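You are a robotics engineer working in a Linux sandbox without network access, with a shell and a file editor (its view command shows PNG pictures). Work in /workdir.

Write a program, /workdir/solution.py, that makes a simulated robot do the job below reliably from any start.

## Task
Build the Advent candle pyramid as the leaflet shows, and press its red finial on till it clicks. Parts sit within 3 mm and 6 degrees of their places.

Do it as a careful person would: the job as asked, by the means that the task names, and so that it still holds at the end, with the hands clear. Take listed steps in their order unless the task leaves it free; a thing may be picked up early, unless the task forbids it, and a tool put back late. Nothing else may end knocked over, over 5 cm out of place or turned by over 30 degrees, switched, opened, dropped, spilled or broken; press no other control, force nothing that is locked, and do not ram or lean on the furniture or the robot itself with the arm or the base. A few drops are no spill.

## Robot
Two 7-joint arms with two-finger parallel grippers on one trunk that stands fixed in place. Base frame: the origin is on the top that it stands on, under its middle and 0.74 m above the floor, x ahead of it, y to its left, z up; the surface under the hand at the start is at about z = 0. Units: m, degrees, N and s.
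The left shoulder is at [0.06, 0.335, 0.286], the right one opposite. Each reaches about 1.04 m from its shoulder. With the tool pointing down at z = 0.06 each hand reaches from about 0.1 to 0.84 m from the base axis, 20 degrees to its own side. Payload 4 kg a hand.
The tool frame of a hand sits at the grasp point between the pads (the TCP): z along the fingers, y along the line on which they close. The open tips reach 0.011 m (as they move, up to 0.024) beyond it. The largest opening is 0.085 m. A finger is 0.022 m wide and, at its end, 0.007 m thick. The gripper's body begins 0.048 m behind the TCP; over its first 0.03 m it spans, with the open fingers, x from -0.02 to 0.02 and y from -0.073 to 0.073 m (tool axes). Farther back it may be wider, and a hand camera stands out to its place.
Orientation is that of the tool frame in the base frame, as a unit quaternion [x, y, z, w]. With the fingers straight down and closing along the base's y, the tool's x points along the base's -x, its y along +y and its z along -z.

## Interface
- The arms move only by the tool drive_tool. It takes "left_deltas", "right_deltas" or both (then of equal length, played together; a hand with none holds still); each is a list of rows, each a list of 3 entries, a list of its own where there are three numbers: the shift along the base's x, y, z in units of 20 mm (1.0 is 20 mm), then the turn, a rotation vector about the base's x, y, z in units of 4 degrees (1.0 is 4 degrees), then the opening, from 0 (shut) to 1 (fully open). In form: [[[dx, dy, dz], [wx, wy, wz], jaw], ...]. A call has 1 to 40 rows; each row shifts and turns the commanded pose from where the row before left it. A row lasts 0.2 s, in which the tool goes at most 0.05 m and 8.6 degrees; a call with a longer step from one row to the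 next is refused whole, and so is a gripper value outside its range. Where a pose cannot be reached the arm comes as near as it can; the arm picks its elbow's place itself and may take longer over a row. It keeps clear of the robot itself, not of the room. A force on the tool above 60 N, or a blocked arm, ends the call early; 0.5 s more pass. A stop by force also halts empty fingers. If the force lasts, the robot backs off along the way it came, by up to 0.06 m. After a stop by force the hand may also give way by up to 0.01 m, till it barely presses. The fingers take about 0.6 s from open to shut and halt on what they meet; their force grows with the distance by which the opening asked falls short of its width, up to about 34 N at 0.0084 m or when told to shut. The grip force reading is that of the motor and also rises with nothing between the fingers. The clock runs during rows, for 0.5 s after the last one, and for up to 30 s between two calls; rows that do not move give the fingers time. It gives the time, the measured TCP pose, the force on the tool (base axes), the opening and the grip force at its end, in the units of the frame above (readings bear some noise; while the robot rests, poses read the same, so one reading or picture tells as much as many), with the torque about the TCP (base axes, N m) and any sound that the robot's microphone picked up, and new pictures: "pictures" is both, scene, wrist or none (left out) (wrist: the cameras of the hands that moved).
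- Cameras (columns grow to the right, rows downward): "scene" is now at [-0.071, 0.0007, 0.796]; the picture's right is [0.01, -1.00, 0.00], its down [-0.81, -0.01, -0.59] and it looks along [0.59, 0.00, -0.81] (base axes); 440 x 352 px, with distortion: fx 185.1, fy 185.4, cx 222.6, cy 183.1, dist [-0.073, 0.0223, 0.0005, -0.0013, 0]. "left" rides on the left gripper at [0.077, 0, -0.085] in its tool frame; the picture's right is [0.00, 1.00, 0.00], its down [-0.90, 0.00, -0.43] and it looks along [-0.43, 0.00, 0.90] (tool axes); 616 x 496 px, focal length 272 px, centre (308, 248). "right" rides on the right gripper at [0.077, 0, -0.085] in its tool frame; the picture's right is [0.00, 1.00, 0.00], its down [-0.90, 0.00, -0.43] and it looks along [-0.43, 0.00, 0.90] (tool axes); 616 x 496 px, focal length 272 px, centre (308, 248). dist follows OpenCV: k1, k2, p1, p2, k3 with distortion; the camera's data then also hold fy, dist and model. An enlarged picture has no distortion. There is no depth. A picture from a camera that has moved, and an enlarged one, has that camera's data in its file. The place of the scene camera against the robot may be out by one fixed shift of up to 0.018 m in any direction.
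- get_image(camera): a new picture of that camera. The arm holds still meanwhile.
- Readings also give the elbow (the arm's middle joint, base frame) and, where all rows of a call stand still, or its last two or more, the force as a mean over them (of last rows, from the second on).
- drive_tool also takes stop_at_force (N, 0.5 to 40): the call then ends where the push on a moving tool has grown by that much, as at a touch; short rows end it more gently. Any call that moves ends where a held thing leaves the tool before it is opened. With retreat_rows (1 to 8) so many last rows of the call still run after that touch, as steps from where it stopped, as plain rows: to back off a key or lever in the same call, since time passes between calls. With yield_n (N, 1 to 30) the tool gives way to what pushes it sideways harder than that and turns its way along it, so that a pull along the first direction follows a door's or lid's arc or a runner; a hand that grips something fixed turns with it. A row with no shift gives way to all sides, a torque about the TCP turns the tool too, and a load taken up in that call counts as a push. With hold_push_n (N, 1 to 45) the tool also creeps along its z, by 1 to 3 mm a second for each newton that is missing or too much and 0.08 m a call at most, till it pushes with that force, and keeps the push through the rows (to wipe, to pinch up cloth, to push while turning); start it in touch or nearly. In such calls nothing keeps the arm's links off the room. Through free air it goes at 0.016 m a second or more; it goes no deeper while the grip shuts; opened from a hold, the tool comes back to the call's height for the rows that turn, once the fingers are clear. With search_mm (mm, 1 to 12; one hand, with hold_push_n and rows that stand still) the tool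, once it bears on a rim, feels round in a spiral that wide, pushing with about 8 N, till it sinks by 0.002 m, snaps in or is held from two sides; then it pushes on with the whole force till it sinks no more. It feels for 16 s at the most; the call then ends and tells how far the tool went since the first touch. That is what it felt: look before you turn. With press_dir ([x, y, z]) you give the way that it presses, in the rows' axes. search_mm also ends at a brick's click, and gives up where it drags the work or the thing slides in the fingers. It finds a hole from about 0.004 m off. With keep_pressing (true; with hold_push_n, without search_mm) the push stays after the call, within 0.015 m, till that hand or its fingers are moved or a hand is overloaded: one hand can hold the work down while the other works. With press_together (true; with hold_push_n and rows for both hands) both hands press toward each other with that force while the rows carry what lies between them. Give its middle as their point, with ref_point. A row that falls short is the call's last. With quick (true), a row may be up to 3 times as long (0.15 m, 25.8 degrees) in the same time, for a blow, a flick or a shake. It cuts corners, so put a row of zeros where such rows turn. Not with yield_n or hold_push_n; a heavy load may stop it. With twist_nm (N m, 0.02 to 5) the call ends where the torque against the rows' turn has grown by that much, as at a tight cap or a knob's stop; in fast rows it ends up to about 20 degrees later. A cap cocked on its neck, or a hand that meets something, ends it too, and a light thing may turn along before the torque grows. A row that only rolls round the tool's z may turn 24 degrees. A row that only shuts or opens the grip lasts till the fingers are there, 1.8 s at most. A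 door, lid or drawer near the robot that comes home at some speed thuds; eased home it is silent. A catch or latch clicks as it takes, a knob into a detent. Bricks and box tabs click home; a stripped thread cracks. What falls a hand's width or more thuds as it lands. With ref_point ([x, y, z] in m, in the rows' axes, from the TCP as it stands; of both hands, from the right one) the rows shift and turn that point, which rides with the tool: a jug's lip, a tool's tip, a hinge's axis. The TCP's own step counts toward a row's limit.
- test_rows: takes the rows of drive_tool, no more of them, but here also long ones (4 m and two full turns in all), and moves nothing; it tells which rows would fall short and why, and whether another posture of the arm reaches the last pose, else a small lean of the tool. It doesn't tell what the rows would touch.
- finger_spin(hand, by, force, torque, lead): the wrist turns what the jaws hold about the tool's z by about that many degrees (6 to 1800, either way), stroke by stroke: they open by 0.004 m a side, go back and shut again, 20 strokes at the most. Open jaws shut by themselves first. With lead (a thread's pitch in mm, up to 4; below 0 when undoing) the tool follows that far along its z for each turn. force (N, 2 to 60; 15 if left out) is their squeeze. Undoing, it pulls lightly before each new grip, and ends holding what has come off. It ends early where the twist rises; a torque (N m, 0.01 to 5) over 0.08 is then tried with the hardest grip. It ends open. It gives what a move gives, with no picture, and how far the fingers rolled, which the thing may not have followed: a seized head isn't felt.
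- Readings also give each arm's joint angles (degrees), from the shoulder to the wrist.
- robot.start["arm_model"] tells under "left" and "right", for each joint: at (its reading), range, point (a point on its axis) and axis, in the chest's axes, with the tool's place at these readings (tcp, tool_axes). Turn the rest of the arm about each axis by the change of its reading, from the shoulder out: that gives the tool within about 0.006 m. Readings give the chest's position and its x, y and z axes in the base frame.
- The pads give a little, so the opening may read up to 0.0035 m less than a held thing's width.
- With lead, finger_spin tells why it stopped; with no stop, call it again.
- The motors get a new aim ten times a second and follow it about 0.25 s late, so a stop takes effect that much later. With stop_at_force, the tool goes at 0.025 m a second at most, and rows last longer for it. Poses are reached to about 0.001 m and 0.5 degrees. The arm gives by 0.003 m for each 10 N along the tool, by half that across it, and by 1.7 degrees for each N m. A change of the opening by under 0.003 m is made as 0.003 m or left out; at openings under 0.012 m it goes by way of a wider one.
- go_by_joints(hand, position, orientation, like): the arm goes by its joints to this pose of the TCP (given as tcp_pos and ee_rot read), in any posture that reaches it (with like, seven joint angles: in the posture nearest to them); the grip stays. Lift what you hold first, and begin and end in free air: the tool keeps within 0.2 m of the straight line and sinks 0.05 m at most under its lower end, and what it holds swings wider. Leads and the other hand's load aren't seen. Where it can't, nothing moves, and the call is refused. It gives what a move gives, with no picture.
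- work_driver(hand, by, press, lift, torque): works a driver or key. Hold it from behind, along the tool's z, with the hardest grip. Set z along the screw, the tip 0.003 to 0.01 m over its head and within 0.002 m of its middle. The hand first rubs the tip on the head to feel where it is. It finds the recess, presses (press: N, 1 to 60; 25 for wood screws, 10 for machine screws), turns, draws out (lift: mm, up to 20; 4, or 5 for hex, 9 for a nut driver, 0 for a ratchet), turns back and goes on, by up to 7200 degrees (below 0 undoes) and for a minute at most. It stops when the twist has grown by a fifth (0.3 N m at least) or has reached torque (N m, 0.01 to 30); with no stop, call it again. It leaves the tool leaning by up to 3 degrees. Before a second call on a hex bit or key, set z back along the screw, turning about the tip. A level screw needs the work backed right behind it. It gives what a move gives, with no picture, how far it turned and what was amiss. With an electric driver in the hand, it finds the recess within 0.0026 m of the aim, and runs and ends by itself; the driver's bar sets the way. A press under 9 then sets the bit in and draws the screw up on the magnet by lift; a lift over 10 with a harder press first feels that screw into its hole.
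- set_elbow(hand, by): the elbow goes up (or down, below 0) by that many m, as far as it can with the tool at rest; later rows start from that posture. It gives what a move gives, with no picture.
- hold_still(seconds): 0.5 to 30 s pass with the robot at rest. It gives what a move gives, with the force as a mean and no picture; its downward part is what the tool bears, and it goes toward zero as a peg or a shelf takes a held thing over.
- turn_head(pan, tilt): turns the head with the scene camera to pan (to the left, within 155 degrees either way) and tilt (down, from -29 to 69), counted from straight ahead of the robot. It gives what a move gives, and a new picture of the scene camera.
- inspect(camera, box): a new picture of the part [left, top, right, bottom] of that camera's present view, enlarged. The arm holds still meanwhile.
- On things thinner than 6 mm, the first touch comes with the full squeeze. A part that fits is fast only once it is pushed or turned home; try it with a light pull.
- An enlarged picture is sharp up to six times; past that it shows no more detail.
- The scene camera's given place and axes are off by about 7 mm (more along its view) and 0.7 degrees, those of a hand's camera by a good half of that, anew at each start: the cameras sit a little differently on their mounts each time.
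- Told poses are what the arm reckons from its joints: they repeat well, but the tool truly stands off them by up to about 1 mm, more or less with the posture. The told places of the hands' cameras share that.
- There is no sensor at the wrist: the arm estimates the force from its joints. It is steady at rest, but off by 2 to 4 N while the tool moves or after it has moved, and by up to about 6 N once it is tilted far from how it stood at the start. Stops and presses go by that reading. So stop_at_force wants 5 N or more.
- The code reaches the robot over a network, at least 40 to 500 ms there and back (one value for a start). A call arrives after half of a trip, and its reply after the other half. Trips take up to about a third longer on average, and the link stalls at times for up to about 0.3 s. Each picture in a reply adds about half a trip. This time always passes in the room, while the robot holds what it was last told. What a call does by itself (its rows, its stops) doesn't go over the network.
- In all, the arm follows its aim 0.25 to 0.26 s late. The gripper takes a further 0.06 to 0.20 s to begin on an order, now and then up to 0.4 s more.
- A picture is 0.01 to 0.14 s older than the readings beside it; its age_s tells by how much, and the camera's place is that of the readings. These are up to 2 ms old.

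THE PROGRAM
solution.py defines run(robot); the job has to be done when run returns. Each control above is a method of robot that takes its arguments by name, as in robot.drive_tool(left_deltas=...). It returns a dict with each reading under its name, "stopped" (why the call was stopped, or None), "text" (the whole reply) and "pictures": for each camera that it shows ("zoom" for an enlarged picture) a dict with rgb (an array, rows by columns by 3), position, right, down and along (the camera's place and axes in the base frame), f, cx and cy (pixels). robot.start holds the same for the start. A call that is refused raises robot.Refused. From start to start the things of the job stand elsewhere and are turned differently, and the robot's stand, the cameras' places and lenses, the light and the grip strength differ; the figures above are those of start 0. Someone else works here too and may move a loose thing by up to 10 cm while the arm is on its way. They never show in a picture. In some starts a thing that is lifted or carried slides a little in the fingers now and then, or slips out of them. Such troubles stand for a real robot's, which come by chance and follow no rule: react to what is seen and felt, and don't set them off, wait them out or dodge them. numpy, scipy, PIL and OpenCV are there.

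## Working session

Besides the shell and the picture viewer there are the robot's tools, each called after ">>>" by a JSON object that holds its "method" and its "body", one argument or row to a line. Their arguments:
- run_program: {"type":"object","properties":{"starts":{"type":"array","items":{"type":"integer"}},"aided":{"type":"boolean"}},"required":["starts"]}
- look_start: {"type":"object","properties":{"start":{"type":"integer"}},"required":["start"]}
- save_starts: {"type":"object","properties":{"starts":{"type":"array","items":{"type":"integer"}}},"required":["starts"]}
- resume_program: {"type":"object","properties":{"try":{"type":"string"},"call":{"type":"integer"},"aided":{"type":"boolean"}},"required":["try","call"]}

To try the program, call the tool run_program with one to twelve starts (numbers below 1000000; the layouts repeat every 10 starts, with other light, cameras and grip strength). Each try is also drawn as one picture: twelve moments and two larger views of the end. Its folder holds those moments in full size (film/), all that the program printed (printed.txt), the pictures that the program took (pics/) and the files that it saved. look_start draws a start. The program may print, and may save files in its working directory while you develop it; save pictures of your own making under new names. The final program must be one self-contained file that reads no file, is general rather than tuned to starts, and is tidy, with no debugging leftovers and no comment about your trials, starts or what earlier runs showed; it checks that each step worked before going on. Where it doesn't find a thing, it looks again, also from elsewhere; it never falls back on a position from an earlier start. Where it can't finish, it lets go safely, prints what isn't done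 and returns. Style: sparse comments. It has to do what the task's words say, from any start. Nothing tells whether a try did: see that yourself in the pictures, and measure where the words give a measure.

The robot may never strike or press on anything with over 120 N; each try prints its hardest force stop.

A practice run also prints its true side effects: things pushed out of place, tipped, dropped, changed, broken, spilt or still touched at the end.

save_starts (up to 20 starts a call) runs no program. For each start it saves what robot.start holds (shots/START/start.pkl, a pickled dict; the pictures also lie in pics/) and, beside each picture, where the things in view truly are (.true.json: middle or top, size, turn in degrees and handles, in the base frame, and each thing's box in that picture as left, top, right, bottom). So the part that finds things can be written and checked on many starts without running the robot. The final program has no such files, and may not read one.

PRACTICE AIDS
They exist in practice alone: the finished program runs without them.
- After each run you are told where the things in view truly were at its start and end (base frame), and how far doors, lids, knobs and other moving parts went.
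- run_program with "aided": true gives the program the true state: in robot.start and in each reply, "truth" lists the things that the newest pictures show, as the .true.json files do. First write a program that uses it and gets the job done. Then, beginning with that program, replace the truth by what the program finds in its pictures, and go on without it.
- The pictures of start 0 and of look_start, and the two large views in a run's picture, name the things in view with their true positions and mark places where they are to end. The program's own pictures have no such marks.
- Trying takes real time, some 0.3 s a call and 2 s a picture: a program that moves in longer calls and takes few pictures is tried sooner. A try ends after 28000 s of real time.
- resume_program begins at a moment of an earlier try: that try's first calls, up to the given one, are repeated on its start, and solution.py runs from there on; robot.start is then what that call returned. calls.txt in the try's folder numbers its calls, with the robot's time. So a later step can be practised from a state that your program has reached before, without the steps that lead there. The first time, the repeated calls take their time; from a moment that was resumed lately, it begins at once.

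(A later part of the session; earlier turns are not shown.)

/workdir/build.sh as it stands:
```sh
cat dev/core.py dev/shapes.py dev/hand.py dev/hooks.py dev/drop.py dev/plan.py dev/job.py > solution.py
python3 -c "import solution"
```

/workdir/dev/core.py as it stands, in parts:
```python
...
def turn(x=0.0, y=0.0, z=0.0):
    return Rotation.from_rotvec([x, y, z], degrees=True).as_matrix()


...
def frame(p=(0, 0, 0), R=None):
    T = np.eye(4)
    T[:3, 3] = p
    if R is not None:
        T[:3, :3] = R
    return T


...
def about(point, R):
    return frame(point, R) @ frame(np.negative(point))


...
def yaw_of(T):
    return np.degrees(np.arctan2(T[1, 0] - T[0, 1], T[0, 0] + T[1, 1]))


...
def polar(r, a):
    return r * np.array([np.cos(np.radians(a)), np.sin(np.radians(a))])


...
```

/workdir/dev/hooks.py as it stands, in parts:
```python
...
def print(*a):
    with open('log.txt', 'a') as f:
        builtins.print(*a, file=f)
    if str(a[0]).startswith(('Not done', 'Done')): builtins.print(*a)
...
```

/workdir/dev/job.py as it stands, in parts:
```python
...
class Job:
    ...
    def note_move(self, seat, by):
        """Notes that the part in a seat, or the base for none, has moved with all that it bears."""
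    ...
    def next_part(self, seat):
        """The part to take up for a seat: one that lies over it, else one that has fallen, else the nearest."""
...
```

```bash
cd /workdir; awk '/^SALT/,/^# ---.*grips/' runs/030_start508/solution.py | head -50
```

```text
SALT = 2
PLAN = lambda seed, rng: ([{16}, {16}, {16}, {15, 19}, {14, 19}, {4, 19}, {17, 19}, {4, 18}, set(), set()][seed % 10], 20)
WHERE = lambda rng: rng.uniform(0.15, 1)
def EXTRA(job, seed, rng):
    if seed % 10 < 8: return
    fill, todo = job.fill, [{2, 6, 13, 18}, {1, 9, 14, 17}][seed % 10 - 8]
    def shifted(seat):
        k = job.seats.index(seat)
        if k in todo:
            todo.discard(k)
            a = rng.uniform(0, 360); d = polar(rng.uniform(30, 100), a); d[1] = np.clip(d[1], -50, 50)
            if seed % 10 == 8:
                by = frame((*d, 0)) @ about(job.base[:3, 3], turn(z=rng.uniform(-20, 20)))
                job.note_move(None, by)
            else:
                s = 1 if job.next_part(seat).T[1, 3] > 0 else -1
                by = frame((*d, 0)) @ about(job.trays[s][0][:3, 3], turn(z=rng.uniform(-15, 15)))
                job.trays[s] = by @ job.trays[s][0], job.trays[s][1]
                for p in job.parts:
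                    if p.state == 'stocked' and p.T[1, 3] * s > 0: p.T = p.home = by @ p.T
            print('DROP fake move', k, d, '%.0f' % yaw_of(by))
        return fill(seat)
    job.fill = shifted


# ---------------------------------------------------------------- grips
```

```bash
cd /workdir; cat > dev/plan.py <<'E'
SALT = 5
PLANS = """1D 17D 19D|6D 17G 18D|9D 16D 19G|13D 18G 19H|4D 7G 17H|5G 16G 18G|7H 10H 17T|12L 16L 17L 18L 19L|||6T 15H 19T|3H 14T 18T""".split('|')
PLAN = lambda seed, rng: ({int(x[:-1]): x[-1] for x in PLANS[seed % 12].split()}, 20)
WHERE = lambda rng: rng.uniform(0.0, 1)
def EXTRA(job, seed, rng):
    if seed % 12 not in (8, 9): return
    fill, todo = job.fill, [{2, 6, 13, 18}, {1, 9, 14, 17}][seed % 12 - 8]
    def shifted(seat):
        k = job.seats.index(seat)
        if k in todo:
            todo.discard(k)
            a = rng.uniform(0, 360); d = polar(rng.uniform(30, 80), a); d[1] = np.clip(d[1], -50, 50)
            if seed % 12 == 8:
                by = frame((*d, 0)) @ about(job.base[:3, 3], turn(z=rng.uniform(-20, 20)))
                job.note_move(None, by)
            else:
                s = 1 if job.next_part(seat).T[1, 3] > 0 else -1
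                by = frame((*d, 0)) @ about(job.trays[s][0][:3, 3], turn(z=rng.uniform(-15, 15)))
                job.trays[s] = by @ job.trays[s][0], job.trays[s][1]
                for p in job.parts:
                    if p.state == 'stocked' and p.T[1, 3] * s > 0: p.T = p.home = by @ p.T
            print('DROP fake move', k, d, '%.0f' % yaw_of(by))
        return fill(seat)
    job.fill = shifted
E
sh build.sh && echo ok
```

```text
ok
```

>>> {"method": "run_program", "body": {
  "starts": [624,625,626,627,628,629,630,631,632,633,634,635]
}}

```text
start 624: the program ran to its end; ended at 1399 s after 876 calls; force stops 0; side effects: none; picture: runs/033_start624/film.png
truly, at the start (base frame, m): pyramid base middle [0.506, -0.035, 0.01], turned 75.0 degrees; pyramid turntable middle [0.457, -0.336, 0.026], turned 92.0 degrees; carol singer middle [0.604, -0.383, 0.037], turned 92.0 degrees; carol singer middle [0.602, -0.331, 0.037], turned 92.0 degrees; carol singer middle [0.6, -0.279, 0.037], turned 92.0 degrees; turned pillar middle [0.369, -0.391, 0.076], turned 92.0 degrees; brass candle holder middle [0.549, -0.385, 0.02], turned 92.0 degrees; turned pillar middle [0.367, -0.339, 0.076], turned 92.0 degrees; brass candle holder middle [0.547, -0.333, 0.02], turned 92.0 degrees; turned pillar middle [0.365, -0.287, 0.076], turned 92.0 degrees; brass candle holder middle [0.545, -0.281, 0.02], turned 92.0 degrees; turned pillar middle [0.364, -0.235, 0.076], turned 92.0 degrees; brass candle holder middle [0.544, -0.229, 0.02], turned 92.0 degrees; pyramid shaft middle [0.454, -0.232, 0.085], turned 92.0 degrees; red pyramid candle middle [0.351, 0.197, 0.038], turned 93.0 degrees; red pyramid candle middle [0.406, 0.2, 0.038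], turned 93.0 degrees
truly, at the end (base frame, m): pyramid base middle [0.506, -0.035, 0.01], turned 75.0 degrees; pyramid turntable middle [0.506, -0.035, 0.03], turned 74.0 degrees; carol singer middle [0.484, -0.057, 0.052], turned -45.0 degrees; carol singer middle [0.498, -0.004, 0.052], turned -162.0 degrees; carol singer middle [0.537, -0.044, 0.052], turned 75.0 degrees; turned pillar middle [0.489, -0.101, 0.08], turned 105.0 degrees; brass candle holder middle [0.437, -0.075, 0.024], turned 93.0 degrees; turned pillar middle [0.44, -0.017, 0.08], turned 136.0 degrees; brass candle holder middle [0.546, -0.104, 0.024], turned 92.0 degrees; turned pillar middle [0.572, -0.052, 0.08], turned 137.0 degrees; brass candle holder middle [0.466, 0.034, 0.024], turned 93.0 degrees; turned pillar middle [0.523, 0.031, 0.08], turned 152.0 degrees; brass candle holder middle [0.575, 0.006, 0.024], turned 137.0 degrees; pyramid shaft middle [0.507, -0.035, 0.12], turned 92.0 degrees; red pyramid candle middle [0.546, -0.104, 0.058], turned 94.0 degrees; red pyramid candle middle [0.436, -0.075, 0.058], turned 98.0 degrees
Done: the pyramid stands and its finial has clicked.

start 625: the program ran to its end; ended at 1267 s after 705 calls; force stops 0; side effects: none; picture: runs/033_start625/film.png
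truly, at the start (base frame, m): pyramid base middle [0.525, -0.052, 0.01], turned 71.0 degrees; pyramid turntable middle [0.443, -0.336, 0.026], turned 89.0 degrees; carol singer middle [0.588, -0.39, 0.037], turned 89.0 degrees; carol singer middle [0.588, -0.338, 0.037], turned 89.0 degrees; carol singer middle [0.589, -0.286, 0.037], turned 89.0 degrees; turned pillar middle [0.353, -0.387, 0.076], turned 89.0 degrees; brass candle holder middle [0.533, -0.389, 0.02], turned 89.0 degrees; turned pillar middle [0.353, -0.335, 0.076], turned 89.0 degrees; brass candle holder middle [0.533, -0.337, 0.02], turned 89.0 degrees; turned pillar middle [0.354, -0.283, 0.076], turned 89.0 degrees; brass candle holder middle [0.534, -0.285, 0.02], turned 89.0 degrees; turned pillar middle [0.355, -0.231, 0.076], turned 89.0 degrees; brass candle holder middle [0.535, -0.233, 0.02], turned 89.0 degrees; pyramid shaft middle [0.445, -0.232, 0.085], turned 89.0 degrees; red pyramid candle middle [0.355, 0.198, 0.038], turned 95.0 degrees; red pyramid candle middle [0.41, 0.202, 0.038], turned 95.0 degrees
truly, at the end (base frame, m): pyramid base middle [0.525, -0.052, 0.01], turned 71.0 degrees; pyramid turntable middle [0.525, -0.052, 0.03], turned 71.0 degrees; carol singer middle [0.502, -0.072, 0.052], turned -48.0 degrees; carol singer middle [0.519, -0.02, 0.052], turned -168.0 degrees; carol singer middle [0.555, -0.062, 0.052], turned 71.0 degrees; turned pillar middle [0.503, -0.116, 0.08], turned 79.0 degrees; brass candle holder middle [0.454, -0.087, 0.024], turned 86.0 degrees; turned pillar middle [0.461, -0.03, 0.08], turned 41.0 degrees; brass candle holder middle [0.561, -0.123, 0.024], turned 85.0 degrees; turned pillar middle [0.589, -0.074, 0.08], turned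 40.0 degrees; brass candle holder middle [0.49, 0.02, 0.024], turned 85.0 degrees; turned pillar middle [0.547, 0.013, 0.08], turned 145.0 degrees; brass candle holder middle [0.597, -0.017, 0.024], turned 131.0 degrees; pyramid shaft middle [0.525, -0.052, 0.12], turned 85.0 degrees; red pyramid candle middle [0.561, -0.123, 0.058], turned 91.0 degrees; red pyramid candle middle [0.454, -0.087, 0.058], turned 90.0 degrees
Done: the pyramid stands and its finial has clicked.

start 626: the program ran to its end; ended at 1464 s after 778 calls; force stops 0; side effects: none; picture: runs/033_start626/film.png
truly, at the start (base frame, m): pyramid base middle [0.534, -0.034, 0.01], turned 79.0 degrees; pyramid turntable middle [0.474, -0.33, 0.026], turned 89.0 degrees; carol singer middle [0.619, -0.383, 0.037], turned 89.0 degrees; carol singer middle [0.619, -0.331, 0.037], turned 89.0 degrees; carol singer middle [0.62, -0.279, 0.037], turned 89.0 degrees; turned pillar middle [0.384, -0.381, 0.076], turned 89.0 degrees; brass candle holder middle [0.564, -0.383, 0.02], turned 89.0 degrees; turned pillar middle [0.384, -0.329, 0.076], turned 89.0 degrees; brass candle holder middle [0.564, -0.331, 0.02], turned 89.0 degrees; turned pillar middle [0.385, -0.277, 0.076], turned 89.0 degrees; brass candle holder middle [0.565, -0.279, 0.02], turned 89.0 degrees; turned pillar middle [0.385, -0.225, 0.076], turned 89.0 degrees; brass candle holder middle [0.565, -0.227, 0.02], turned 89.0 degrees; pyramid shaft middle [0.475, -0.226, 0.085], turned 89.0 degrees; red pyramid candle middle [0.35, 0.21, 0.038], turned 90.0 degrees; red pyramid candle middle [0.405, 0.21, 0.038], turned 90.0 degrees
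truly, at the end (base frame, m): pyramid base middle [0.534, -0.034, 0.01], turned 79.0 degrees; pyramid turntable middle [0.535, -0.034, 0.03], turned 79.0 degrees; carol singer middle [0.514, -0.058, 0.052], turned -41.0 degrees; carol singer middle [0.524, -0.004, 0.052], turned -158.0 degrees; carol singer middle [0.566, -0.04, 0.052], turned 79.0 degrees; turned pillar middle [0.522, -0.101, 0.08], turned 77.0 degrees; brass candle holder middle [0.468, -0.079, 0.024], turned 94.0 degrees; turned pillar middle [0.467, -0.021, 0.08], turned 49.0 degrees; brass candle holder middle [0.579, -0.1, 0.024], turned 94.0 degrees; turned pillar middle [0.601, -0.047, 0.08], turned 49.0 degrees; brass candle holder middle [0.49, 0.032, 0.024], turned 94.0 degrees; turned pillar middle [0.547, 0.033, 0.08], turned -19.0 degrees; brass candle holder middle [0.6, 0.011, 0.024], turned 139.0 degrees; pyramid shaft middle [0.535, -0.035, 0.12], turned 85.0 degrees; red pyramid candle middle [0.579, -0.1, 0.058], turned 94.0 degrees; red pyramid candle middle [0.469, -0.079, 0.058], turned 94.0 degrees
Done: the pyramid stands and its finial has clicked.

start 627: the program ran to its end; ended at 1093 s after 629 calls; force stops 0; side effects: none; picture: runs/033_start627/film.png
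truly, at the start (base frame, m): pyramid base middle [0.496, -0.018, 0.01], turned 99.0 degrees; pyramid turntable middle [0.454, -0.345, 0.026], turned 88.0 degrees; carol singer middle [0.597, -0.401, 0.037], turned 88.0 degrees; carol singer middle [0.599, -0.349, 0.037], turned 88.0 degrees; carol singer middle [0.601, -0.297, 0.037], turned 88.0 degrees; turned pillar middle [0.362, -0.394, 0.076], turned 88.0 degrees; brass candle holder middle [0.542, -0.4, 0.02], turned 88.0 degrees; turned pillar middle [0.364, -0.342, 0.076], turned 88.0 degrees; brass candle holder middle [0.544, -0.348, 0.02], turned 88.0 degrees; turned pillar middle [0.366, -0.29, 0.076], turned 88.0 degrees; brass candle holder middle [0.546, -0.296, 0.02], turned 88.0 degrees; turned pillar middle [0.367, -0.238, 0.076], turned 88.0 degrees; brass candle holder middle [0.547, -0.244, 0.02], turned 88.0 degrees; pyramid shaft middle [0.457, -0.241, 0.085], turned 88.0 degrees; red pyramid candle middle [0.35, 0.21, 0.038], turned 90.0 degrees; red pyramid candle middle [0.405, 0.21, 0.038], turned 90.0 degrees
truly, at the end (base frame, m): pyramid base middle [0.496, -0.018, 0.01], turned 99.0 degrees; pyramid turntable middle [0.496, -0.018, 0.03], turned 98.0 degrees; carol singer middle [0.484, -0.047, 0.052], turned -21.0 degrees; carol singer middle [0.476, 0.007, 0.052], turned -141.0 degrees; carol singer middle [0.527, -0.014, 0.052], turned 98.0 degrees; turned pillar middle [0.507, -0.086, 0.08], turned 82.0 degrees; brass candle holder middle [0.449, -0.083, 0.024], turned 83.0 degrees; turned pillar middle [0.429, -0.029, 0.08], turned 38.0 degrees; brass candle holder middle [0.561, -0.065, 0.024], turned 83.0 degrees; turned pillar middle [0.563, -0.007, 0.08], turned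 42.0 degrees; brass candle holder middle [0.432, 0.028, 0.024], turned 82.0 degrees; turned pillar middle [0.485, 0.049, 0.08], turned 38.0 degrees; brass candle holder middle [0.543, 0.047, 0.024], turned 128.0 degrees; red pyramid candle middle [0.561, -0.065, 0.058], turned 84.0 degrees; red pyramid candle middle [0.449, -0.083, 0.058], turned 84.0 degrees; red pyramid candle middle [0.432, 0.028, 0.058], turned 84.0 degrees
Done: the pyramid stands and its finial has clicked.

start 628: the program ran to its end; ended at 2262 s after 921 calls; force stops 0; side effects: none; picture: runs/033_start628/film.png
truly, at the start (base frame, m): pyramid base middle [0.496, -0.029, 0.01], turned 65.0 degrees; pyramid turntable middle [0.453, -0.343, 0.026], turned 83.0 degrees; carol singer middle [0.591, -0.412, 0.037], turned 83.0 degrees; carol singer middle [0.597, -0.36, 0.037], turned 83.0 degrees; carol singer middle [0.603, -0.308, 0.037], turned 83.0 degrees; turned pillar middle [0.358, -0.384, 0.076], turned 83.0 degrees; brass candle holder middle [0.537, -0.405, 0.02], turned 83.0 degrees; turned pillar middle [0.364, -0.333, 0.076], turned 83.0 degrees; brass candle holder middle [0.543, -0.354, 0.02], turned 83.0 degrees; turned pillar middle [0.37, -0.281, 0.076], turned 83.0 degrees; brass candle holder middle [0.549, -0.302, 0.02], turned 83.0 degrees; turned pillar middle [0.376, -0.229, 0.076], turned 83.0 degrees; brass candle holder middle [0.555, -0.25, 0.02], turned 83.0 degrees; pyramid shaft middle [0.465, -0.24, 0.085], turned 83.0 degrees; red pyramid candle middle [0.35, 0.21, 0.038], turned 90.0 degrees; red pyramid candle middle [0.405, 0.21, 0.038], turned 90.0 degrees
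truly, at the end (base frame, m): pyramid base middle [0.496, -0.029, 0.01], turned 64.0 degrees; pyramid turntable middle [0.495, -0.03, 0.03], turned 65.0 degrees; carol singer middle [0.469, -0.048, 0.052], turned -58.0 degrees; carol singer middle [0.492, 0.002, 0.052], turned -171.0 degrees; carol singer middle [0.525, -0.043, 0.052], turned 65.0 degrees; turned pillar middle [0.469, -0.098, 0.081], turned 93.0 degrees; brass candle holder middle [0.42, -0.056, 0.024], turned 88.0 degrees; turned pillar middle [0.434, 0.0, 0.08], turned 43.0 degrees; brass candle holder middle [0.522, -0.105, 0.024], turned 138.0 degrees; turned pillar middle [0.557, -0.059, 0.08], turned 43.0 degrees; brass candle holder middle [0.47, 0.046, 0.024], turned 133.0 degrees; turned pillar middle [0.525, 0.032, 0.08], turned 43.0 degrees; brass candle holder middle [0.572, -0.003, 0.024], turned 147.0 degrees; pyramid shaft middle [0.496, -0.03, 0.12], turned 89.0 degrees; red pyramid candle middle [0.522, -0.106, 0.058], turned 94.0 degrees; red pyramid candle middle [0.42, -0.056, 0.058], turned 103.0 degrees
Not done, as the fingers cannot get at the fallen cross. Still to be set: pillar, cross, fan, finial

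start 629: the program ran to its end; ended at 1652 s after 671 calls; force stops 0; side effects: none; picture: runs/033_start629/film.png
truly, at the start (base frame, m): pyramid base middle [0.507, -0.025, 0.01], turned 81.0 degrees; pyramid turntable middle [0.445, -0.336, 0.026], turned 90.0 degrees; carol singer middle [0.59, -0.388, 0.037], turned 90.0 degrees; carol singer middle [0.59, -0.336, 0.037], turned 90.0 degrees; carol singer middle [0.59, -0.284, 0.037], turned 90.0 degrees; turned pillar middle [0.355, -0.388, 0.076], turned 90.0 degrees; brass candle holder middle [0.535, -0.388, 0.02], turned 90.0 degrees; turned pillar middle [0.355, -0.336, 0.076], turned 90.0 degrees; brass candle holder middle [0.535, -0.336, 0.02], turned 90.0 degrees; turned pillar middle [0.355, -0.284, 0.076], turned 90.0 degrees; brass candle holder middle [0.535, -0.284, 0.02], turned 90.0 degrees; turned pillar middle [0.355, -0.232, 0.076], turned 90.0 degrees; brass candle holder middle [0.535, -0.232, 0.02], turned 90.0 degrees; pyramid shaft middle [0.445, -0.232, 0.085], turned 90.0 degrees; red pyramid candle middle [0.35, 0.213, 0.038], turned 93.0 degrees; red pyramid candle middle [0.405, 0.216, 0.038], turned 93.0 degrees
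truly, at the end (base frame, m): pyramid base middle [0.508, -0.024, 0.01], turned 81.0 degrees; pyramid turntable middle [0.508, -0.024, 0.03], turned 81.0 degrees; carol singer middle [0.488, -0.049, 0.052], turned -38.0 degrees; carol singer middle [0.496, 0.006, 0.052], turned -159.0 degrees; carol singer middle [0.539, -0.029, 0.052], turned 85.0 degrees; turned pillar middle [0.497, -0.092, 0.08], turned 96.0 degrees; brass candle holder middle [0.443, -0.071, 0.024], turned 96.0 degrees; turned pillar middle [0.441, -0.014, 0.08], turned 142.0 degrees; brass candle holder middle [0.555, -0.089, 0.024], turned 96.0 degrees; brass candle holder middle [0.461, 0.041, 0.024], turned 52.0 degrees; turned pillar middle [0.518, 0.043, 0.08], turned 141.0 degrees; brass candle holder middle [0.573, 0.023, 0.024], turned 142.0 degrees; pyramid shaft middle [0.507, -0.024, 0.12], turned 100.0 degrees; red pyramid candle middle [0.555, -0.089, 0.058], turned 99.0 degrees; red pyramid candle middle [0.443, -0.071, 0.058], turned 99.0 degrees; red pyramid candle middle [0.461, 0.041, 0.058], turned 84.0 degrees
Not done, as the fallen fan is nowhere to be seen. Still to be set: fan, finial

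start 630: the program ran to its end; ended at 1505 s after 600 calls; force stops 0; side effects: none; picture: runs/033_start630/film.png
truly, at the start (base frame, m): pyramid base middle [0.544, -0.033, 0.01], turned 76.0 degrees; pyramid turntable middle [0.45, -0.333, 0.026], turned 89.0 degrees; carol singer middle [0.594, -0.389, 0.037], turned 89.0 degrees; carol singer middle [0.595, -0.337, 0.037], turned 89.0 degrees; carol singer middle [0.597, -0.285, 0.037], turned 89.0 degrees; turned pillar middle [0.359, -0.383, 0.076], turned 89.0 degrees; brass candle holder middle [0.539, -0.388, 0.02], turned 89.0 degrees; turned pillar middle [0.36, -0.331, 0.076], turned 89.0 degrees; brass candle holder middle [0.54, -0.336, 0.02], turned 89.0 degrees; turned pillar middle [0.362, -0.279, 0.076], turned 89.0 degrees; brass candle holder middle [0.542, -0.284, 0.02], turned 89.0 degrees; turned pillar middle [0.363, -0.227, 0.076], turned 89.0 degrees; brass candle holder middle [0.543, -0.232, 0.02], turned 89.0 degrees; pyramid shaft middle [0.453, -0.229, 0.085], turned 89.0 degrees; red pyramid candle middle [0.35, 0.21, 0.038], turned 90.0 degrees; red pyramid candle middle [0.405, 0.21, 0.038], turned 90.0 degrees
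truly, at the end (base frame, m): pyramid base middle [0.544, -0.033, 0.01], turned 76.0 degrees; pyramid turntable middle [0.544, -0.033, 0.03], turned 76.0 degrees; carol singer middle [0.521, -0.056, 0.052], turned -45.0 degrees; carol singer middle [0.535, -0.002, 0.052], turned -160.0 degrees; carol singer middle [0.575, -0.04, 0.052], turned 77.0 degrees; turned pillar middle [0.359, -0.383, 0.076], turned 89.0 degrees; brass candle holder middle [0.476, -0.074, 0.024], turned 89.0 degrees; turned pillar middle [0.36, -0.331, 0.076], turned 89.0 degrees; brass candle holder middle [0.585, -0.101, 0.024], turned 90.0 degrees; turned pillar middle [0.361, -0.279, 0.076], turned 89.0 degrees; brass candle holder middle [0.503, 0.035, 0.024], turned 90.0 degrees; turned pillar middle [0.363, -0.227, 0.076], turned 89.0 degrees; brass candle holder middle [0.613, 0.008, 0.024], turned 135.0 degrees; pyramid shaft middle [0.453, -0.229, 0.085], turned 89.0 degrees; red pyramid candle middle [0.585, -0.101, 0.058], turned 90.0 degrees; red pyramid candle middle [0.476, -0.074, 0.058], turned 90.0 degrees
Not done, as the fallen candle is nowhere to be seen. Still to be set: candle, candle, pillar, pillar, pillar, pillar, shaft, cross, fan, finial

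start 631: the program ran to its end; ended at 1896 s after 949 calls; force stops 0; side effects: none; picture: runs/033_start631/film.png
truly, at the start (base frame, m): pyramid base middle [0.556, -0.053, 0.01], turned 96.0 degrees; pyramid turntable middle [0.445, -0.336, 0.026], turned 90.0 degrees; carol singer middle [0.59, -0.388, 0.037], turned 90.0 degrees; carol singer middle [0.59, -0.336, 0.037], turned 90.0 degrees; carol singer middle [0.59, -0.284, 0.037], turned 90.0 degrees; turned pillar middle [0.355, -0.388, 0.076], turned 90.0 degrees; brass candle holder middle [0.535, -0.388, 0.02], turned 90.0 degrees; turned pillar middle [0.355, -0.336, 0.076], turned 90.0 degrees; brass candle holder middle [0.535, -0.336, 0.02], turned 90.0 degrees; turned pillar middle [0.355, -0.284, 0.076], turned 90.0 degrees; brass candle holder middle [0.535, -0.284, 0.02], turned 90.0 degrees; turned pillar middle [0.355, -0.232, 0.076], turned 90.0 degrees; brass candle holder middle [0.535, -0.232, 0.02], turned 90.0 degrees; pyramid shaft middle [0.445, -0.232, 0.085], turned 90.0 degrees; red pyramid candle middle [0.353, 0.199, 0.038], turned 93.0 degrees; red pyramid candle middle [0.408, 0.202, 0.038], turned 93.0 degrees
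truly, at the end (base frame, m): pyramid base middle [0.557, -0.053, 0.01], turned 96.0 degrees; pyramid turntable middle [0.556, -0.052, 0.03], turned 96.0 degrees; carol singer middle [0.543, -0.082, 0.052], turned -24.0 degrees; carol singer middle [0.538, -0.026, 0.052], turned -141.0 degrees; carol singer middle [0.588, -0.049, 0.052], turned 100.0 degrees; turned pillar middle [0.564, -0.12, 0.08], turned 96.0 degrees; brass candle holder middle [0.506, -0.115, 0.024], turned 90.0 degrees; turned pillar middle [0.489, -0.06, 0.08], turned 141.0 degrees; brass candle holder middle [0.619, -0.103, 0.024], turned 97.0 degrees; turned pillar middle [0.624, -0.045, 0.08], turned 52.0 degrees; brass candle holder middle [0.494, -0.002, 0.024], turned 96.0 degrees; turned pillar middle [0.55, 0.015, 0.08], turned 38.0 degrees; pyramid shaft middle [0.556, -0.052, 0.12], turned 85.0 degrees; red pyramid candle middle [0.619, -0.103, 0.058], turned 99.0 degrees; red pyramid candle middle [0.506, -0.115, 0.058], turned 99.0 degrees; red pyramid candle middle [0.494, -0.003, 0.058], turned 99.0 degrees
Done: the pyramid stands and its finial has clicked.

start 632: the program ran to its end; ended at 3242 s after 1269 calls; force stops 0; side effects: none; picture: runs/033_start632/film.png
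truly, at the start (base frame, m): pyramid base middle [0.55, -0.014, 0.01], turned 83.0 degrees; pyramid turntable middle [0.464, -0.332, 0.026], turned 91.0 degrees; carol singer middle [0.609, -0.382, 0.037], turned 91.0 degrees; carol singer middle [0.609, -0.33, 0.037], turned 91.0 degrees; carol singer middle [0.608, -0.278, 0.037], turned 91.0 degrees; turned pillar middle [0.374, -0.385, 0.076], turned 91.0 degrees; brass candle holder middle [0.554, -0.383, 0.02], turned 91.0 degrees; turned pillar middle [0.374, -0.333, 0.076], turned 91.0 degrees; brass candle holder middle [0.554, -0.331, 0.02], turned 91.0 degrees; turned pillar middle [0.373, -0.281, 0.076], turned 91.0 degrees; brass candle holder middle [0.553, -0.279, 0.02], turned 91.0 degrees; turned pillar middle [0.372, -0.229, 0.076], turned 91.0 degrees; brass candle holder middle [0.552, -0.227, 0.02], turned 91.0 degrees; pyramid shaft middle [0.462, -0.228, 0.085], turned 91.0 degrees; red pyramid candle middle [0.35, 0.21, 0.038], turned 90.0 degrees; red pyramid candle middle [0.405, 0.21, 0.038], turned 90.0 degrees
truly, at the end (base frame, m): pyramid base middle [0.551, -0.015, 0.01], turned 83.0 degrees; pyramid turntable middle [0.6, 0.05, 0.063], turned -159.0 degrees; carol singer middle [0.518, -0.008, 0.029], turned -134.0 degrees; carol singer middle [0.543, 0.05, 0.029], turned 44.0 degrees; carol singer middle [0.622, 0.128, 0.009], turned 103.0 degrees; turned pillar middle [0.542, -0.082, 0.08], turned 75.0 degrees; brass candle holder middle [0.488, -0.063, 0.024], turned 89.0 degrees; turned pillar middle [0.476, 0.003, 0.082], turned 128.0 degrees; turned pillar middle [0.618, -0.023, 0.08], turned 39.0 degrees; brass candle holder middle [0.502, 0.048, 0.024], turned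 91.0 degrees; turned pillar middle [0.463, 0.122, 0.008], turned -52.0 degrees; pyramid shaft middle [0.404, 0.075, 0.059], turned -95.0 degrees; red pyramid candle middle [0.6, -0.077, 0.058], turned -4.0 degrees; red pyramid candle middle [0.488, -0.063, 0.058], turned 79.0 degrees; red pyramid candle middle [0.502, 0.048, 0.058], turned 79.0 degrees; pyramid cross piece middle [0.371, 0.079, 0.023], turned -53.0 degrees
Not done, as the fallen shaft is nowhere to be seen. Still to be set: singer, singer, singer, candle, pillar, pillar, shaft, cross, fan, finial

start 633: the program ran to its end; ended at 1499 s after 791 calls; force stops 0; side effects: none; picture: runs/033_start633/film.png
truly, at the start (base frame, m): pyramid base middle [0.519, -0.049, 0.01], turned 93.0 degrees; pyramid turntable middle [0.461, -0.346, 0.026], turned 86.0 degrees; carol singer middle [0.603, -0.407, 0.037], turned 86.0 degrees; carol singer middle [0.606, -0.355, 0.037], turned 86.0 degrees; carol singer middle [0.609, -0.303, 0.037], turned 86.0 degrees; turned pillar middle [0.368, -0.392, 0.076], turned 86.0 degrees; brass candle holder middle [0.548, -0.403, 0.02], turned 86.0 degrees; turned pillar middle [0.371, -0.34, 0.076], turned 86.0 degrees; brass candle holder middle [0.551, -0.352, 0.02], turned 86.0 degrees; turned pillar middle [0.375, -0.288, 0.076], turned 86.0 degrees; brass candle holder middle [0.554, -0.3, 0.02], turned 86.0 degrees; turned pillar middle [0.378, -0.237, 0.076], turned 86.0 degrees; brass candle holder middle [0.558, -0.248, 0.02], turned 86.0 degrees; pyramid shaft middle [0.468, -0.242, 0.085], turned 86.0 degrees; red pyramid candle middle [0.35, 0.2, 0.038], turned 91.0 degrees; red pyramid candle middle [0.405, 0.201,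 0.038], turned 91.0 degrees
truly, at the end (base frame, m): pyramid base middle [0.519, -0.049, 0.01], turned 93.0 degrees; pyramid turntable middle [0.519, -0.049, 0.03], turned 93.0 degrees; carol singer middle [0.505, -0.078, 0.052], turned -27.0 degrees; carol singer middle [0.501, -0.023, 0.052], turned -144.0 degrees; carol singer middle [0.551, -0.047, 0.052], turned 93.0 degrees; turned pillar middle [0.523, -0.117, 0.08], turned 91.0 degrees; brass candle holder middle [0.465, -0.109, 0.024], turned 90.0 degrees; turned pillar middle [0.45, -0.054, 0.08], turned 47.0 degrees; brass candle holder middle [0.579, -0.103, 0.024], turned 90.0 degrees; turned pillar middle [0.587, -0.046, 0.08], turned 47.0 degrees; brass candle holder middle [0.459, 0.004, 0.024], turned 136.0 degrees; turned pillar middle [0.515, 0.019, 0.08], turned 47.0 degrees; brass candle holder middle [0.572, 0.01, 0.024], turned 138.0 degrees; pyramid shaft middle [0.519, -0.049, 0.12], turned 90.0 degrees; red pyramid candle middle [0.579, -0.103, 0.058], turned 96.0 degrees; red pyramid candle middle [0.465, -0.109, 0.058], turned 95.0 degrees
Done: the pyramid stands and its finial has clicked.

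start 634: the program ran to its end; ended at 1512 s after 859 calls; force stops 0; side effects: none; picture: runs/033_start634/film.png
truly, at the start (base frame, m): pyramid base middle [0.506, -0.035, 0.01], turned 75.0 degrees; pyramid turntable middle [0.457, -0.336, 0.026], turned 92.0 degrees; carol singer middle [0.604, -0.383, 0.037], turned 92.0 degrees; carol singer middle [0.602, -0.331, 0.037], turned 92.0 degrees; carol singer middle [0.6, -0.279, 0.037], turned 92.0 degrees; turned pillar middle [0.369, -0.391, 0.076], turned 92.0 degrees; brass candle holder middle [0.549, -0.385, 0.02], turned 92.0 degrees; turned pillar middle [0.367, -0.339, 0.076], turned 92.0 degrees; brass candle holder middle [0.547, -0.333, 0.02], turned 92.0 degrees; turned pillar middle [0.365, -0.287, 0.076], turned 92.0 degrees; brass candle holder middle [0.545, -0.281, 0.02], turned 92.0 degrees; turned pillar middle [0.364, -0.235, 0.076], turned 92.0 degrees; brass candle holder middle [0.544, -0.229, 0.02], turned 92.0 degrees; pyramid shaft middle [0.454, -0.232, 0.085], turned 92.0 degrees; red pyramid candle middle [0.351, 0.197, 0.038], turned 93.0 degrees; red pyramid candle middle [0.406, 0.2, 0.038], turned 93.0 degrees
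truly, at the end (base frame, m): pyramid base middle [0.506, -0.035, 0.01], turned 75.0 degrees; pyramid turntable middle [0.506, -0.035, 0.03], turned 75.0 degrees; carol singer middle [0.484, -0.057, 0.052], turned -43.0 degrees; carol singer middle [0.497, -0.004, 0.052], turned -164.0 degrees; turned pillar middle [0.489, -0.101, 0.08], turned 46.0 degrees; brass candle holder middle [0.437, -0.075, 0.024], turned 93.0 degrees; turned pillar middle [0.44, -0.017, 0.08], turned 135.0 degrees; brass candle holder middle [0.465, 0.034, 0.024], turned 92.0 degrees; turned pillar middle [0.523, 0.031, 0.08], turned 135.0 degrees; brass candle holder middle [0.575, 0.005, 0.024], turned 136.0 degrees; red pyramid candle middle [0.436, -0.075, 0.058], turned 96.0 degrees; red pyramid candle middle [0.465, 0.035, 0.058], turned 94.0 degrees; pyramid cross piece middle [0.506, -0.035, 0.145], turned 165.0 degrees; fan wheel middle [0.506, -0.034, 0.177], turned 75.0 degrees; red finial middle [0.506, -0.034, 0.205], turned 113.0 degrees; figure board middle [0.481, -0.309, 0.008], turned 92.0 degrees
Done: the pyramid stands and its finial has clicked.

start 635: the program ran to its end; ended at 1405 s after 742 calls; force stops 0; side effects: none; picture: runs/033_start635/film.png
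truly, at the start (base frame, m): pyramid base middle [0.525, -0.052, 0.01], turned 71.0 degrees; pyramid turntable middle [0.444, -0.336, 0.026], turned 89.0 degrees; carol singer middle [0.588, -0.39, 0.037], turned 89.0 degrees; carol singer middle [0.589, -0.338, 0.037], turned 89.0 degrees; carol singer middle [0.589, -0.286, 0.037], turned 89.0 degrees; turned pillar middle [0.353, -0.387, 0.076], turned 89.0 degrees; brass candle holder middle [0.533, -0.389, 0.02], turned 89.0 degrees; turned pillar middle [0.354, -0.335, 0.076], turned 89.0 degrees; brass candle holder middle [0.534, -0.337, 0.02], turned 89.0 degrees; turned pillar middle [0.354, -0.283, 0.076], turned 89.0 degrees; brass candle holder middle [0.534, -0.285, 0.02], turned 89.0 degrees; turned pillar middle [0.355, -0.231, 0.076], turned 89.0 degrees; brass candle holder middle [0.535, -0.233, 0.02], turned 89.0 degrees; pyramid shaft middle [0.445, -0.232, 0.085], turned 89.0 degrees; red pyramid candle middle [0.355, 0.198, 0.038], turned 95.0 degrees; red pyramid candle middle [0.41, 0.202, 0.038], turned 95.0 degrees
truly, at the end (base frame, m): pyramid base middle [0.525, -0.052, 0.01], turned 71.0 degrees; pyramid turntable middle [0.525, -0.051, 0.03], turned 70.0 degrees; carol singer middle [0.501, -0.072, 0.052], turned -48.0 degrees; carol singer middle [0.52, -0.02, 0.052], turned -171.0 degrees; carol singer middle [0.555, -0.062, 0.052], turned 69.0 degrees; turned pillar middle [0.503, -0.116, 0.08], turned 86.0 degrees; brass candle holder middle [0.453, -0.087, 0.024], turned 109.0 degrees; turned pillar middle [0.461, -0.03, 0.08], turned -60.0 degrees; brass candle holder middle [0.561, -0.124, 0.024], turned 86.0 degrees; turned pillar middle [0.59, -0.074, 0.08], turned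 40.0 degrees; brass candle holder middle [0.49, 0.02, 0.024], turned 85.0 degrees; turned pillar middle [0.547, 0.013, 0.08], turned 40.0 degrees; brass candle holder middle [0.597, -0.017, 0.024], turned 131.0 degrees; pyramid shaft middle [0.526, -0.052, 0.12], turned 84.0 degrees; red pyramid candle middle [0.561, -0.124, 0.058], turned 91.0 degrees; red pyramid candle middle [0.453, -0.088, 0.058], turned 91.0 degrees
Done: the pyramid stands and its finial has clicked.
```

```bash
cd /workdir; cp dev/job.py dev/job_v3g.py; python3 dev/story.py 033 '*' 420
```

```text
== 033_start624
DROP holder D [466 33 63] ex[465 33 28] t0.4 low8.5 0.44 ADOPT stock20 @hol121 OK
SWUNG
SLID
SWUNG
!the pillar did not go in
i i i i i i stock20 @pil683 closed(0,15) i OK
SLID
DROP cross D [507 -36 224] ex[505 -35 154] t179 low149 0.50 ADOPT stock20 @cro783 OK
DROP finial D [505 -35 224] ex[506 -35 194] t179 low179 0.77 ADOPT stock20 @fan849 OK
== 033_start625
DROP singer D [519 -18 88] ex[520 -20 55] t0.5 low25 0.43 ADOPT stock20 @sin259 OK
SLID
SLID
DROP cross G [527 -51 241] ex[526 -51 145] t0.1 low150 0.42 ADOPT stock20 @cro608 OK
DROP fan D [525 -51 232] ex[526 -51 176] t0.4 low162 0.32 ADOPT stock20 @fan654 OK
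== 033_start626
DROP candle D [578 -101 101] ex[578 -101 61] t0.2 low23 0.69 ADOPT stock20 @sin322 OK
!the pillar slipped out of the fingers
S ex[308 -25 7.69] t90 low-0.3 0.52 @sin462 OK
DROP shaft D [534 -35 169] ex[534 -36 125] t0.4 low39 0.38 ADOPT stock20 @sha675 OK
DROP finial G [534 -34 266] ex[534 -36 193] t178 low179 0.78 ADOPT stock20 @fan757 OK
== 033_start627
DROP pillar D [563 -8.2 148] ex[563 -7.26 86] t0.1 low9.9 0.40 ADOPT stock20 @pil420 OK
DROP fan G [497 -17 258] ex[496 -17 176] t0.1 low163 0.36 ADOPT stock20 @fan568 OK
DROP finial H [496 -17 266] ex[497 -17 193] t177 low179 0.73 ADOPT stock20 @fan603 OK
== 033_start628
DROP turntable D [497 -30 67] ex[496 -29 35] t0.2 low9.0 0.54 ADOPT stock20 @tur198 OK
DROP singer G [470 -48 95] ex[471 -49 55] t0.2 low24 0.45 ADOPT stock20 @sin339 OK
DROP cross H [428 -50 243] S ex[444 -138 34] t177 low26 0.39 @cro648 ex[444 -138 33] t177 low25 0.43 grips0 UN-pil ex[470 -98 86] t7.4 low10 0.37 ADOPT ex[444 -138 23] t2.3 low25 0.44 grips0 UN-pil ex[470 -99 86] t7.4 low10 0.32 ADOPT ex[444 -138 34] t177 low26 0.53 grips0 UN-pil ex[469 -98 86] t7.4 low10 0.37 ADOPT ex[444 -138 23] t2.2 low26 0.47 grips0 UN-pil ex[469 -98 85] t7.5 low9.3 0.31 ADOPT ex[444 -138 34] t1
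Not done, as the fingers cannot get at the fallen cross. Still to be set: pillar, cross, fan, finial
== 033_start629
DROP singer G [539 -29 95] ex[538 -29 54] t0.5 low24 0.46 ADOPT stock20 @sin224 OK
DROP shaft G [507 -23 199] ex[507 -24 125] t0.2 low38 0.28 ADOPT stock20 @sha546 OK
DROP fan G [505 -23 259] X0.03 S S X0.08 X0.07 X0.03 X0.05 X0.04 X0.03 S S S S S S
Not done, as the fallen fan is nowhere to be seen. Still to be set: fan, finial
== 033_start630
DROP singer H [521 -56 142] X0.11 S ex[497 -97 28] t93 low19 0.34 @sin265 OK
DROP candle H [502 35 167] ex[501 34 41] t158 low6.7 0.18 S ex[585 -100 61] t0.1 low24 0.51 ex[475 -73 61] t1.0 low24 0.45 ex[475 -73 60] t0.2 low23 0.58 ex[475 -73 61] t0.8 low23 0.41 S ex[585 -100 60] t1.3 low23 0.36 ex[476 -73 60] t0.8 low23 0.46 ex[475 -73 61] t0.1 low23 0.63 ex[475 -73 61] t0.1 low23 0.63 ex[475 -73 60] t0.6 low22 0.52 S ex[585 -100 60] t0.1 low23 0.65 ex[476 -73 60] t0.1 low23 0.45 S X0.14 ex[5
Not done, as the fallen candle is nowhere to be seen. Still to be set: candle, candle, pillar, pillar, pillar, pillar, shaft, cross, fan, finial
== 033_start631
DROP pillar L [354 -231 154] ex[355 -232 70] t179 low4.9 0.31 @sin376 OK
!the singer does not face the right way
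@sin507 OK
DROP shaft L [445 -232 146] ex[444 -232 90] t0.3 low4.1 0.39 @sha702 ex[444 -231 89] t0.3 low3.6 0.39 grips38 closed(0,7.2) i OK
DROP cross L [537 264 68] ex[537 264 30] t0.1 low35 0.62 @sha781 OK
DROP fan L [404 341 75] ex[404 341 28] t0.5 low15 0.48 @cro848 OK
DROP finial L [593 340 67] ex[592 340 17] t178 low3.6 0.70 @fan895 OK
== 033_start632
DROP fake move 2 [-30 25] 20 @hol103 closed(0,20) !the seat of the holder is not where it was
i stock20 @hol147 closed(0,20) i OK
DROP fake move 6 [42 1.39] -9 @sin247 closed(0,17) !the seat of the singer is not where it was
i stock20 @sin300 OK
DROP fake move 13 [31 -11] -19 @pil509 closed(0,15) !the seat of the pillar is not where it was
!the pillar slipped out of the fingers
S ex[412 -250 23] t90 low15 0.58 @pil563 ex[413 -239 23] t90 low15 0.64 grips47 closed(20,15) offer0.59 closed(55,15) i OK
DROP fake move 18 [-18 -46] 13 @fan719 closed(0,17) !the seat of the fan is not where it was
i
A cross has been knocked out of its seat.
A candle has been knocked out of its seat.
A candle has been knocked out of its seat.
X0.03 S ex[381 78 22] t17 low9.0 0.43 ex[619 33 51] t12 low13 0.15 S ex[602 -85 65] t16 low28 0.72 ex[603 -85 65] t16 low28 0.53 ex[602 -85 66] t16 low28 0.74 S ex[602 -82 55] t163 low19 0.61 ex[488 -62 61] t0.2 low24 0.50 ex[501 48 61] t0.3 low23 0.56 ex[602 -85 66] t16 low28 0.61 ex[488 -62 61] t0.3 low23 0.55 S ex[602 -85 65] t16 low28 0.65 ex[488 -62 61] t0.3 low23 0.46 ex[488 -62 61] t0.2 low23 0.43 S ex[595 345
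!the fingers did not close on the candle
A shaft has been knocked out of its seat.
A pillar has been knocked out of its seat.
A pillar has been knocked out of its seat.
A singer has been knocked out of its seat.
A singer has been knocked out of its seat.
A singer has been knocked out of its seat.
X0.06 S X0.09 X0.10 X0.10 X0.09 X0.10 X0.07 S X0.05 X0.09 S X0.10 X0.07 X0.10 X0.09 S X0.09 X0.08 X0.08 X0.06 X0.06 S X0.07 X0.08 X0.08 X0.08 X0.07 S X0.14 X0.14 X0.13 X0.09 S X0.08 X0.08 X0.08 X0.09 X0.07 S ex[270 -129 5.13] t84 low-8.5 0.17 X0.09 X0.05 X0.13 X0.11
Not done, as the fallen shaft is nowhere to be seen. Still to be set: singer, singer, singer, candle, pillar, pillar, shaft, cross, fan, finial
== 033_start633
DROP fake move 1 [-21 50] 9 @hol72 !the holder is not where it was
stock20 @hol94 closed(0,20) i OK
DROP fake move 9 [-42 -17] -3 @can284 !the candle is not where it was
stock20 @sin320 OK
DROP fake move 14 [53 29] 0 @pil486 !the pillar is not where it was
stock20 @pil526 closed(0,15) i OK
DROP fake move 17 [34 4.41] -0 @cro594 !the cross is not where it was
stock20 @sha644 OK
SLID
SWUNG
== 033_start634
DROP singer T [497 -3.8 142] X0.03 S ex[523 -92 35] t112 low21 0.33 @sin238 OK
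DROP pillar H [488 -98 291] X0.02 S ex[401 -190 7.22] t90 low-0.9 0.48 @pil632 ex[390 -190 6.35] t90 low-1.6 0.51 grips0 drag ex[390 -189 7.62] t90 low-0.4 0.54 grips0 drag ex[390 -182 6.78] t90 low-1.3 0.56 grips0 drag ex[401 -174 7.16] t90 low-0.8 0.52 grips36 closed(0,14) offer0.55 closed(45,15) i OK
DROP finial T [577 294 100] S ex[585 302 23] t115 low16 0.56 @fan795 OK
== 033_start635
DROP holder H [453 -87 98] ex[459 -93 34] t32 low16 0.32 @hol145 ex[459 -93 34] t32 low15 0.35 grips40 closed(32,20) i OK
DROP pillar T [459 -30 291] X0.03 S ex[374 98 8.07] t90 low0.2 0.50 @pil485 ex[379 108 7.67] t89 low-0.3 0.54 grips102 closed(0,15) offer0.44 closed(45,15) i OK
DROP fan T [439 206 174] S ex[429 235 29] t0.1 low15 0.55 @cro660 OK
```

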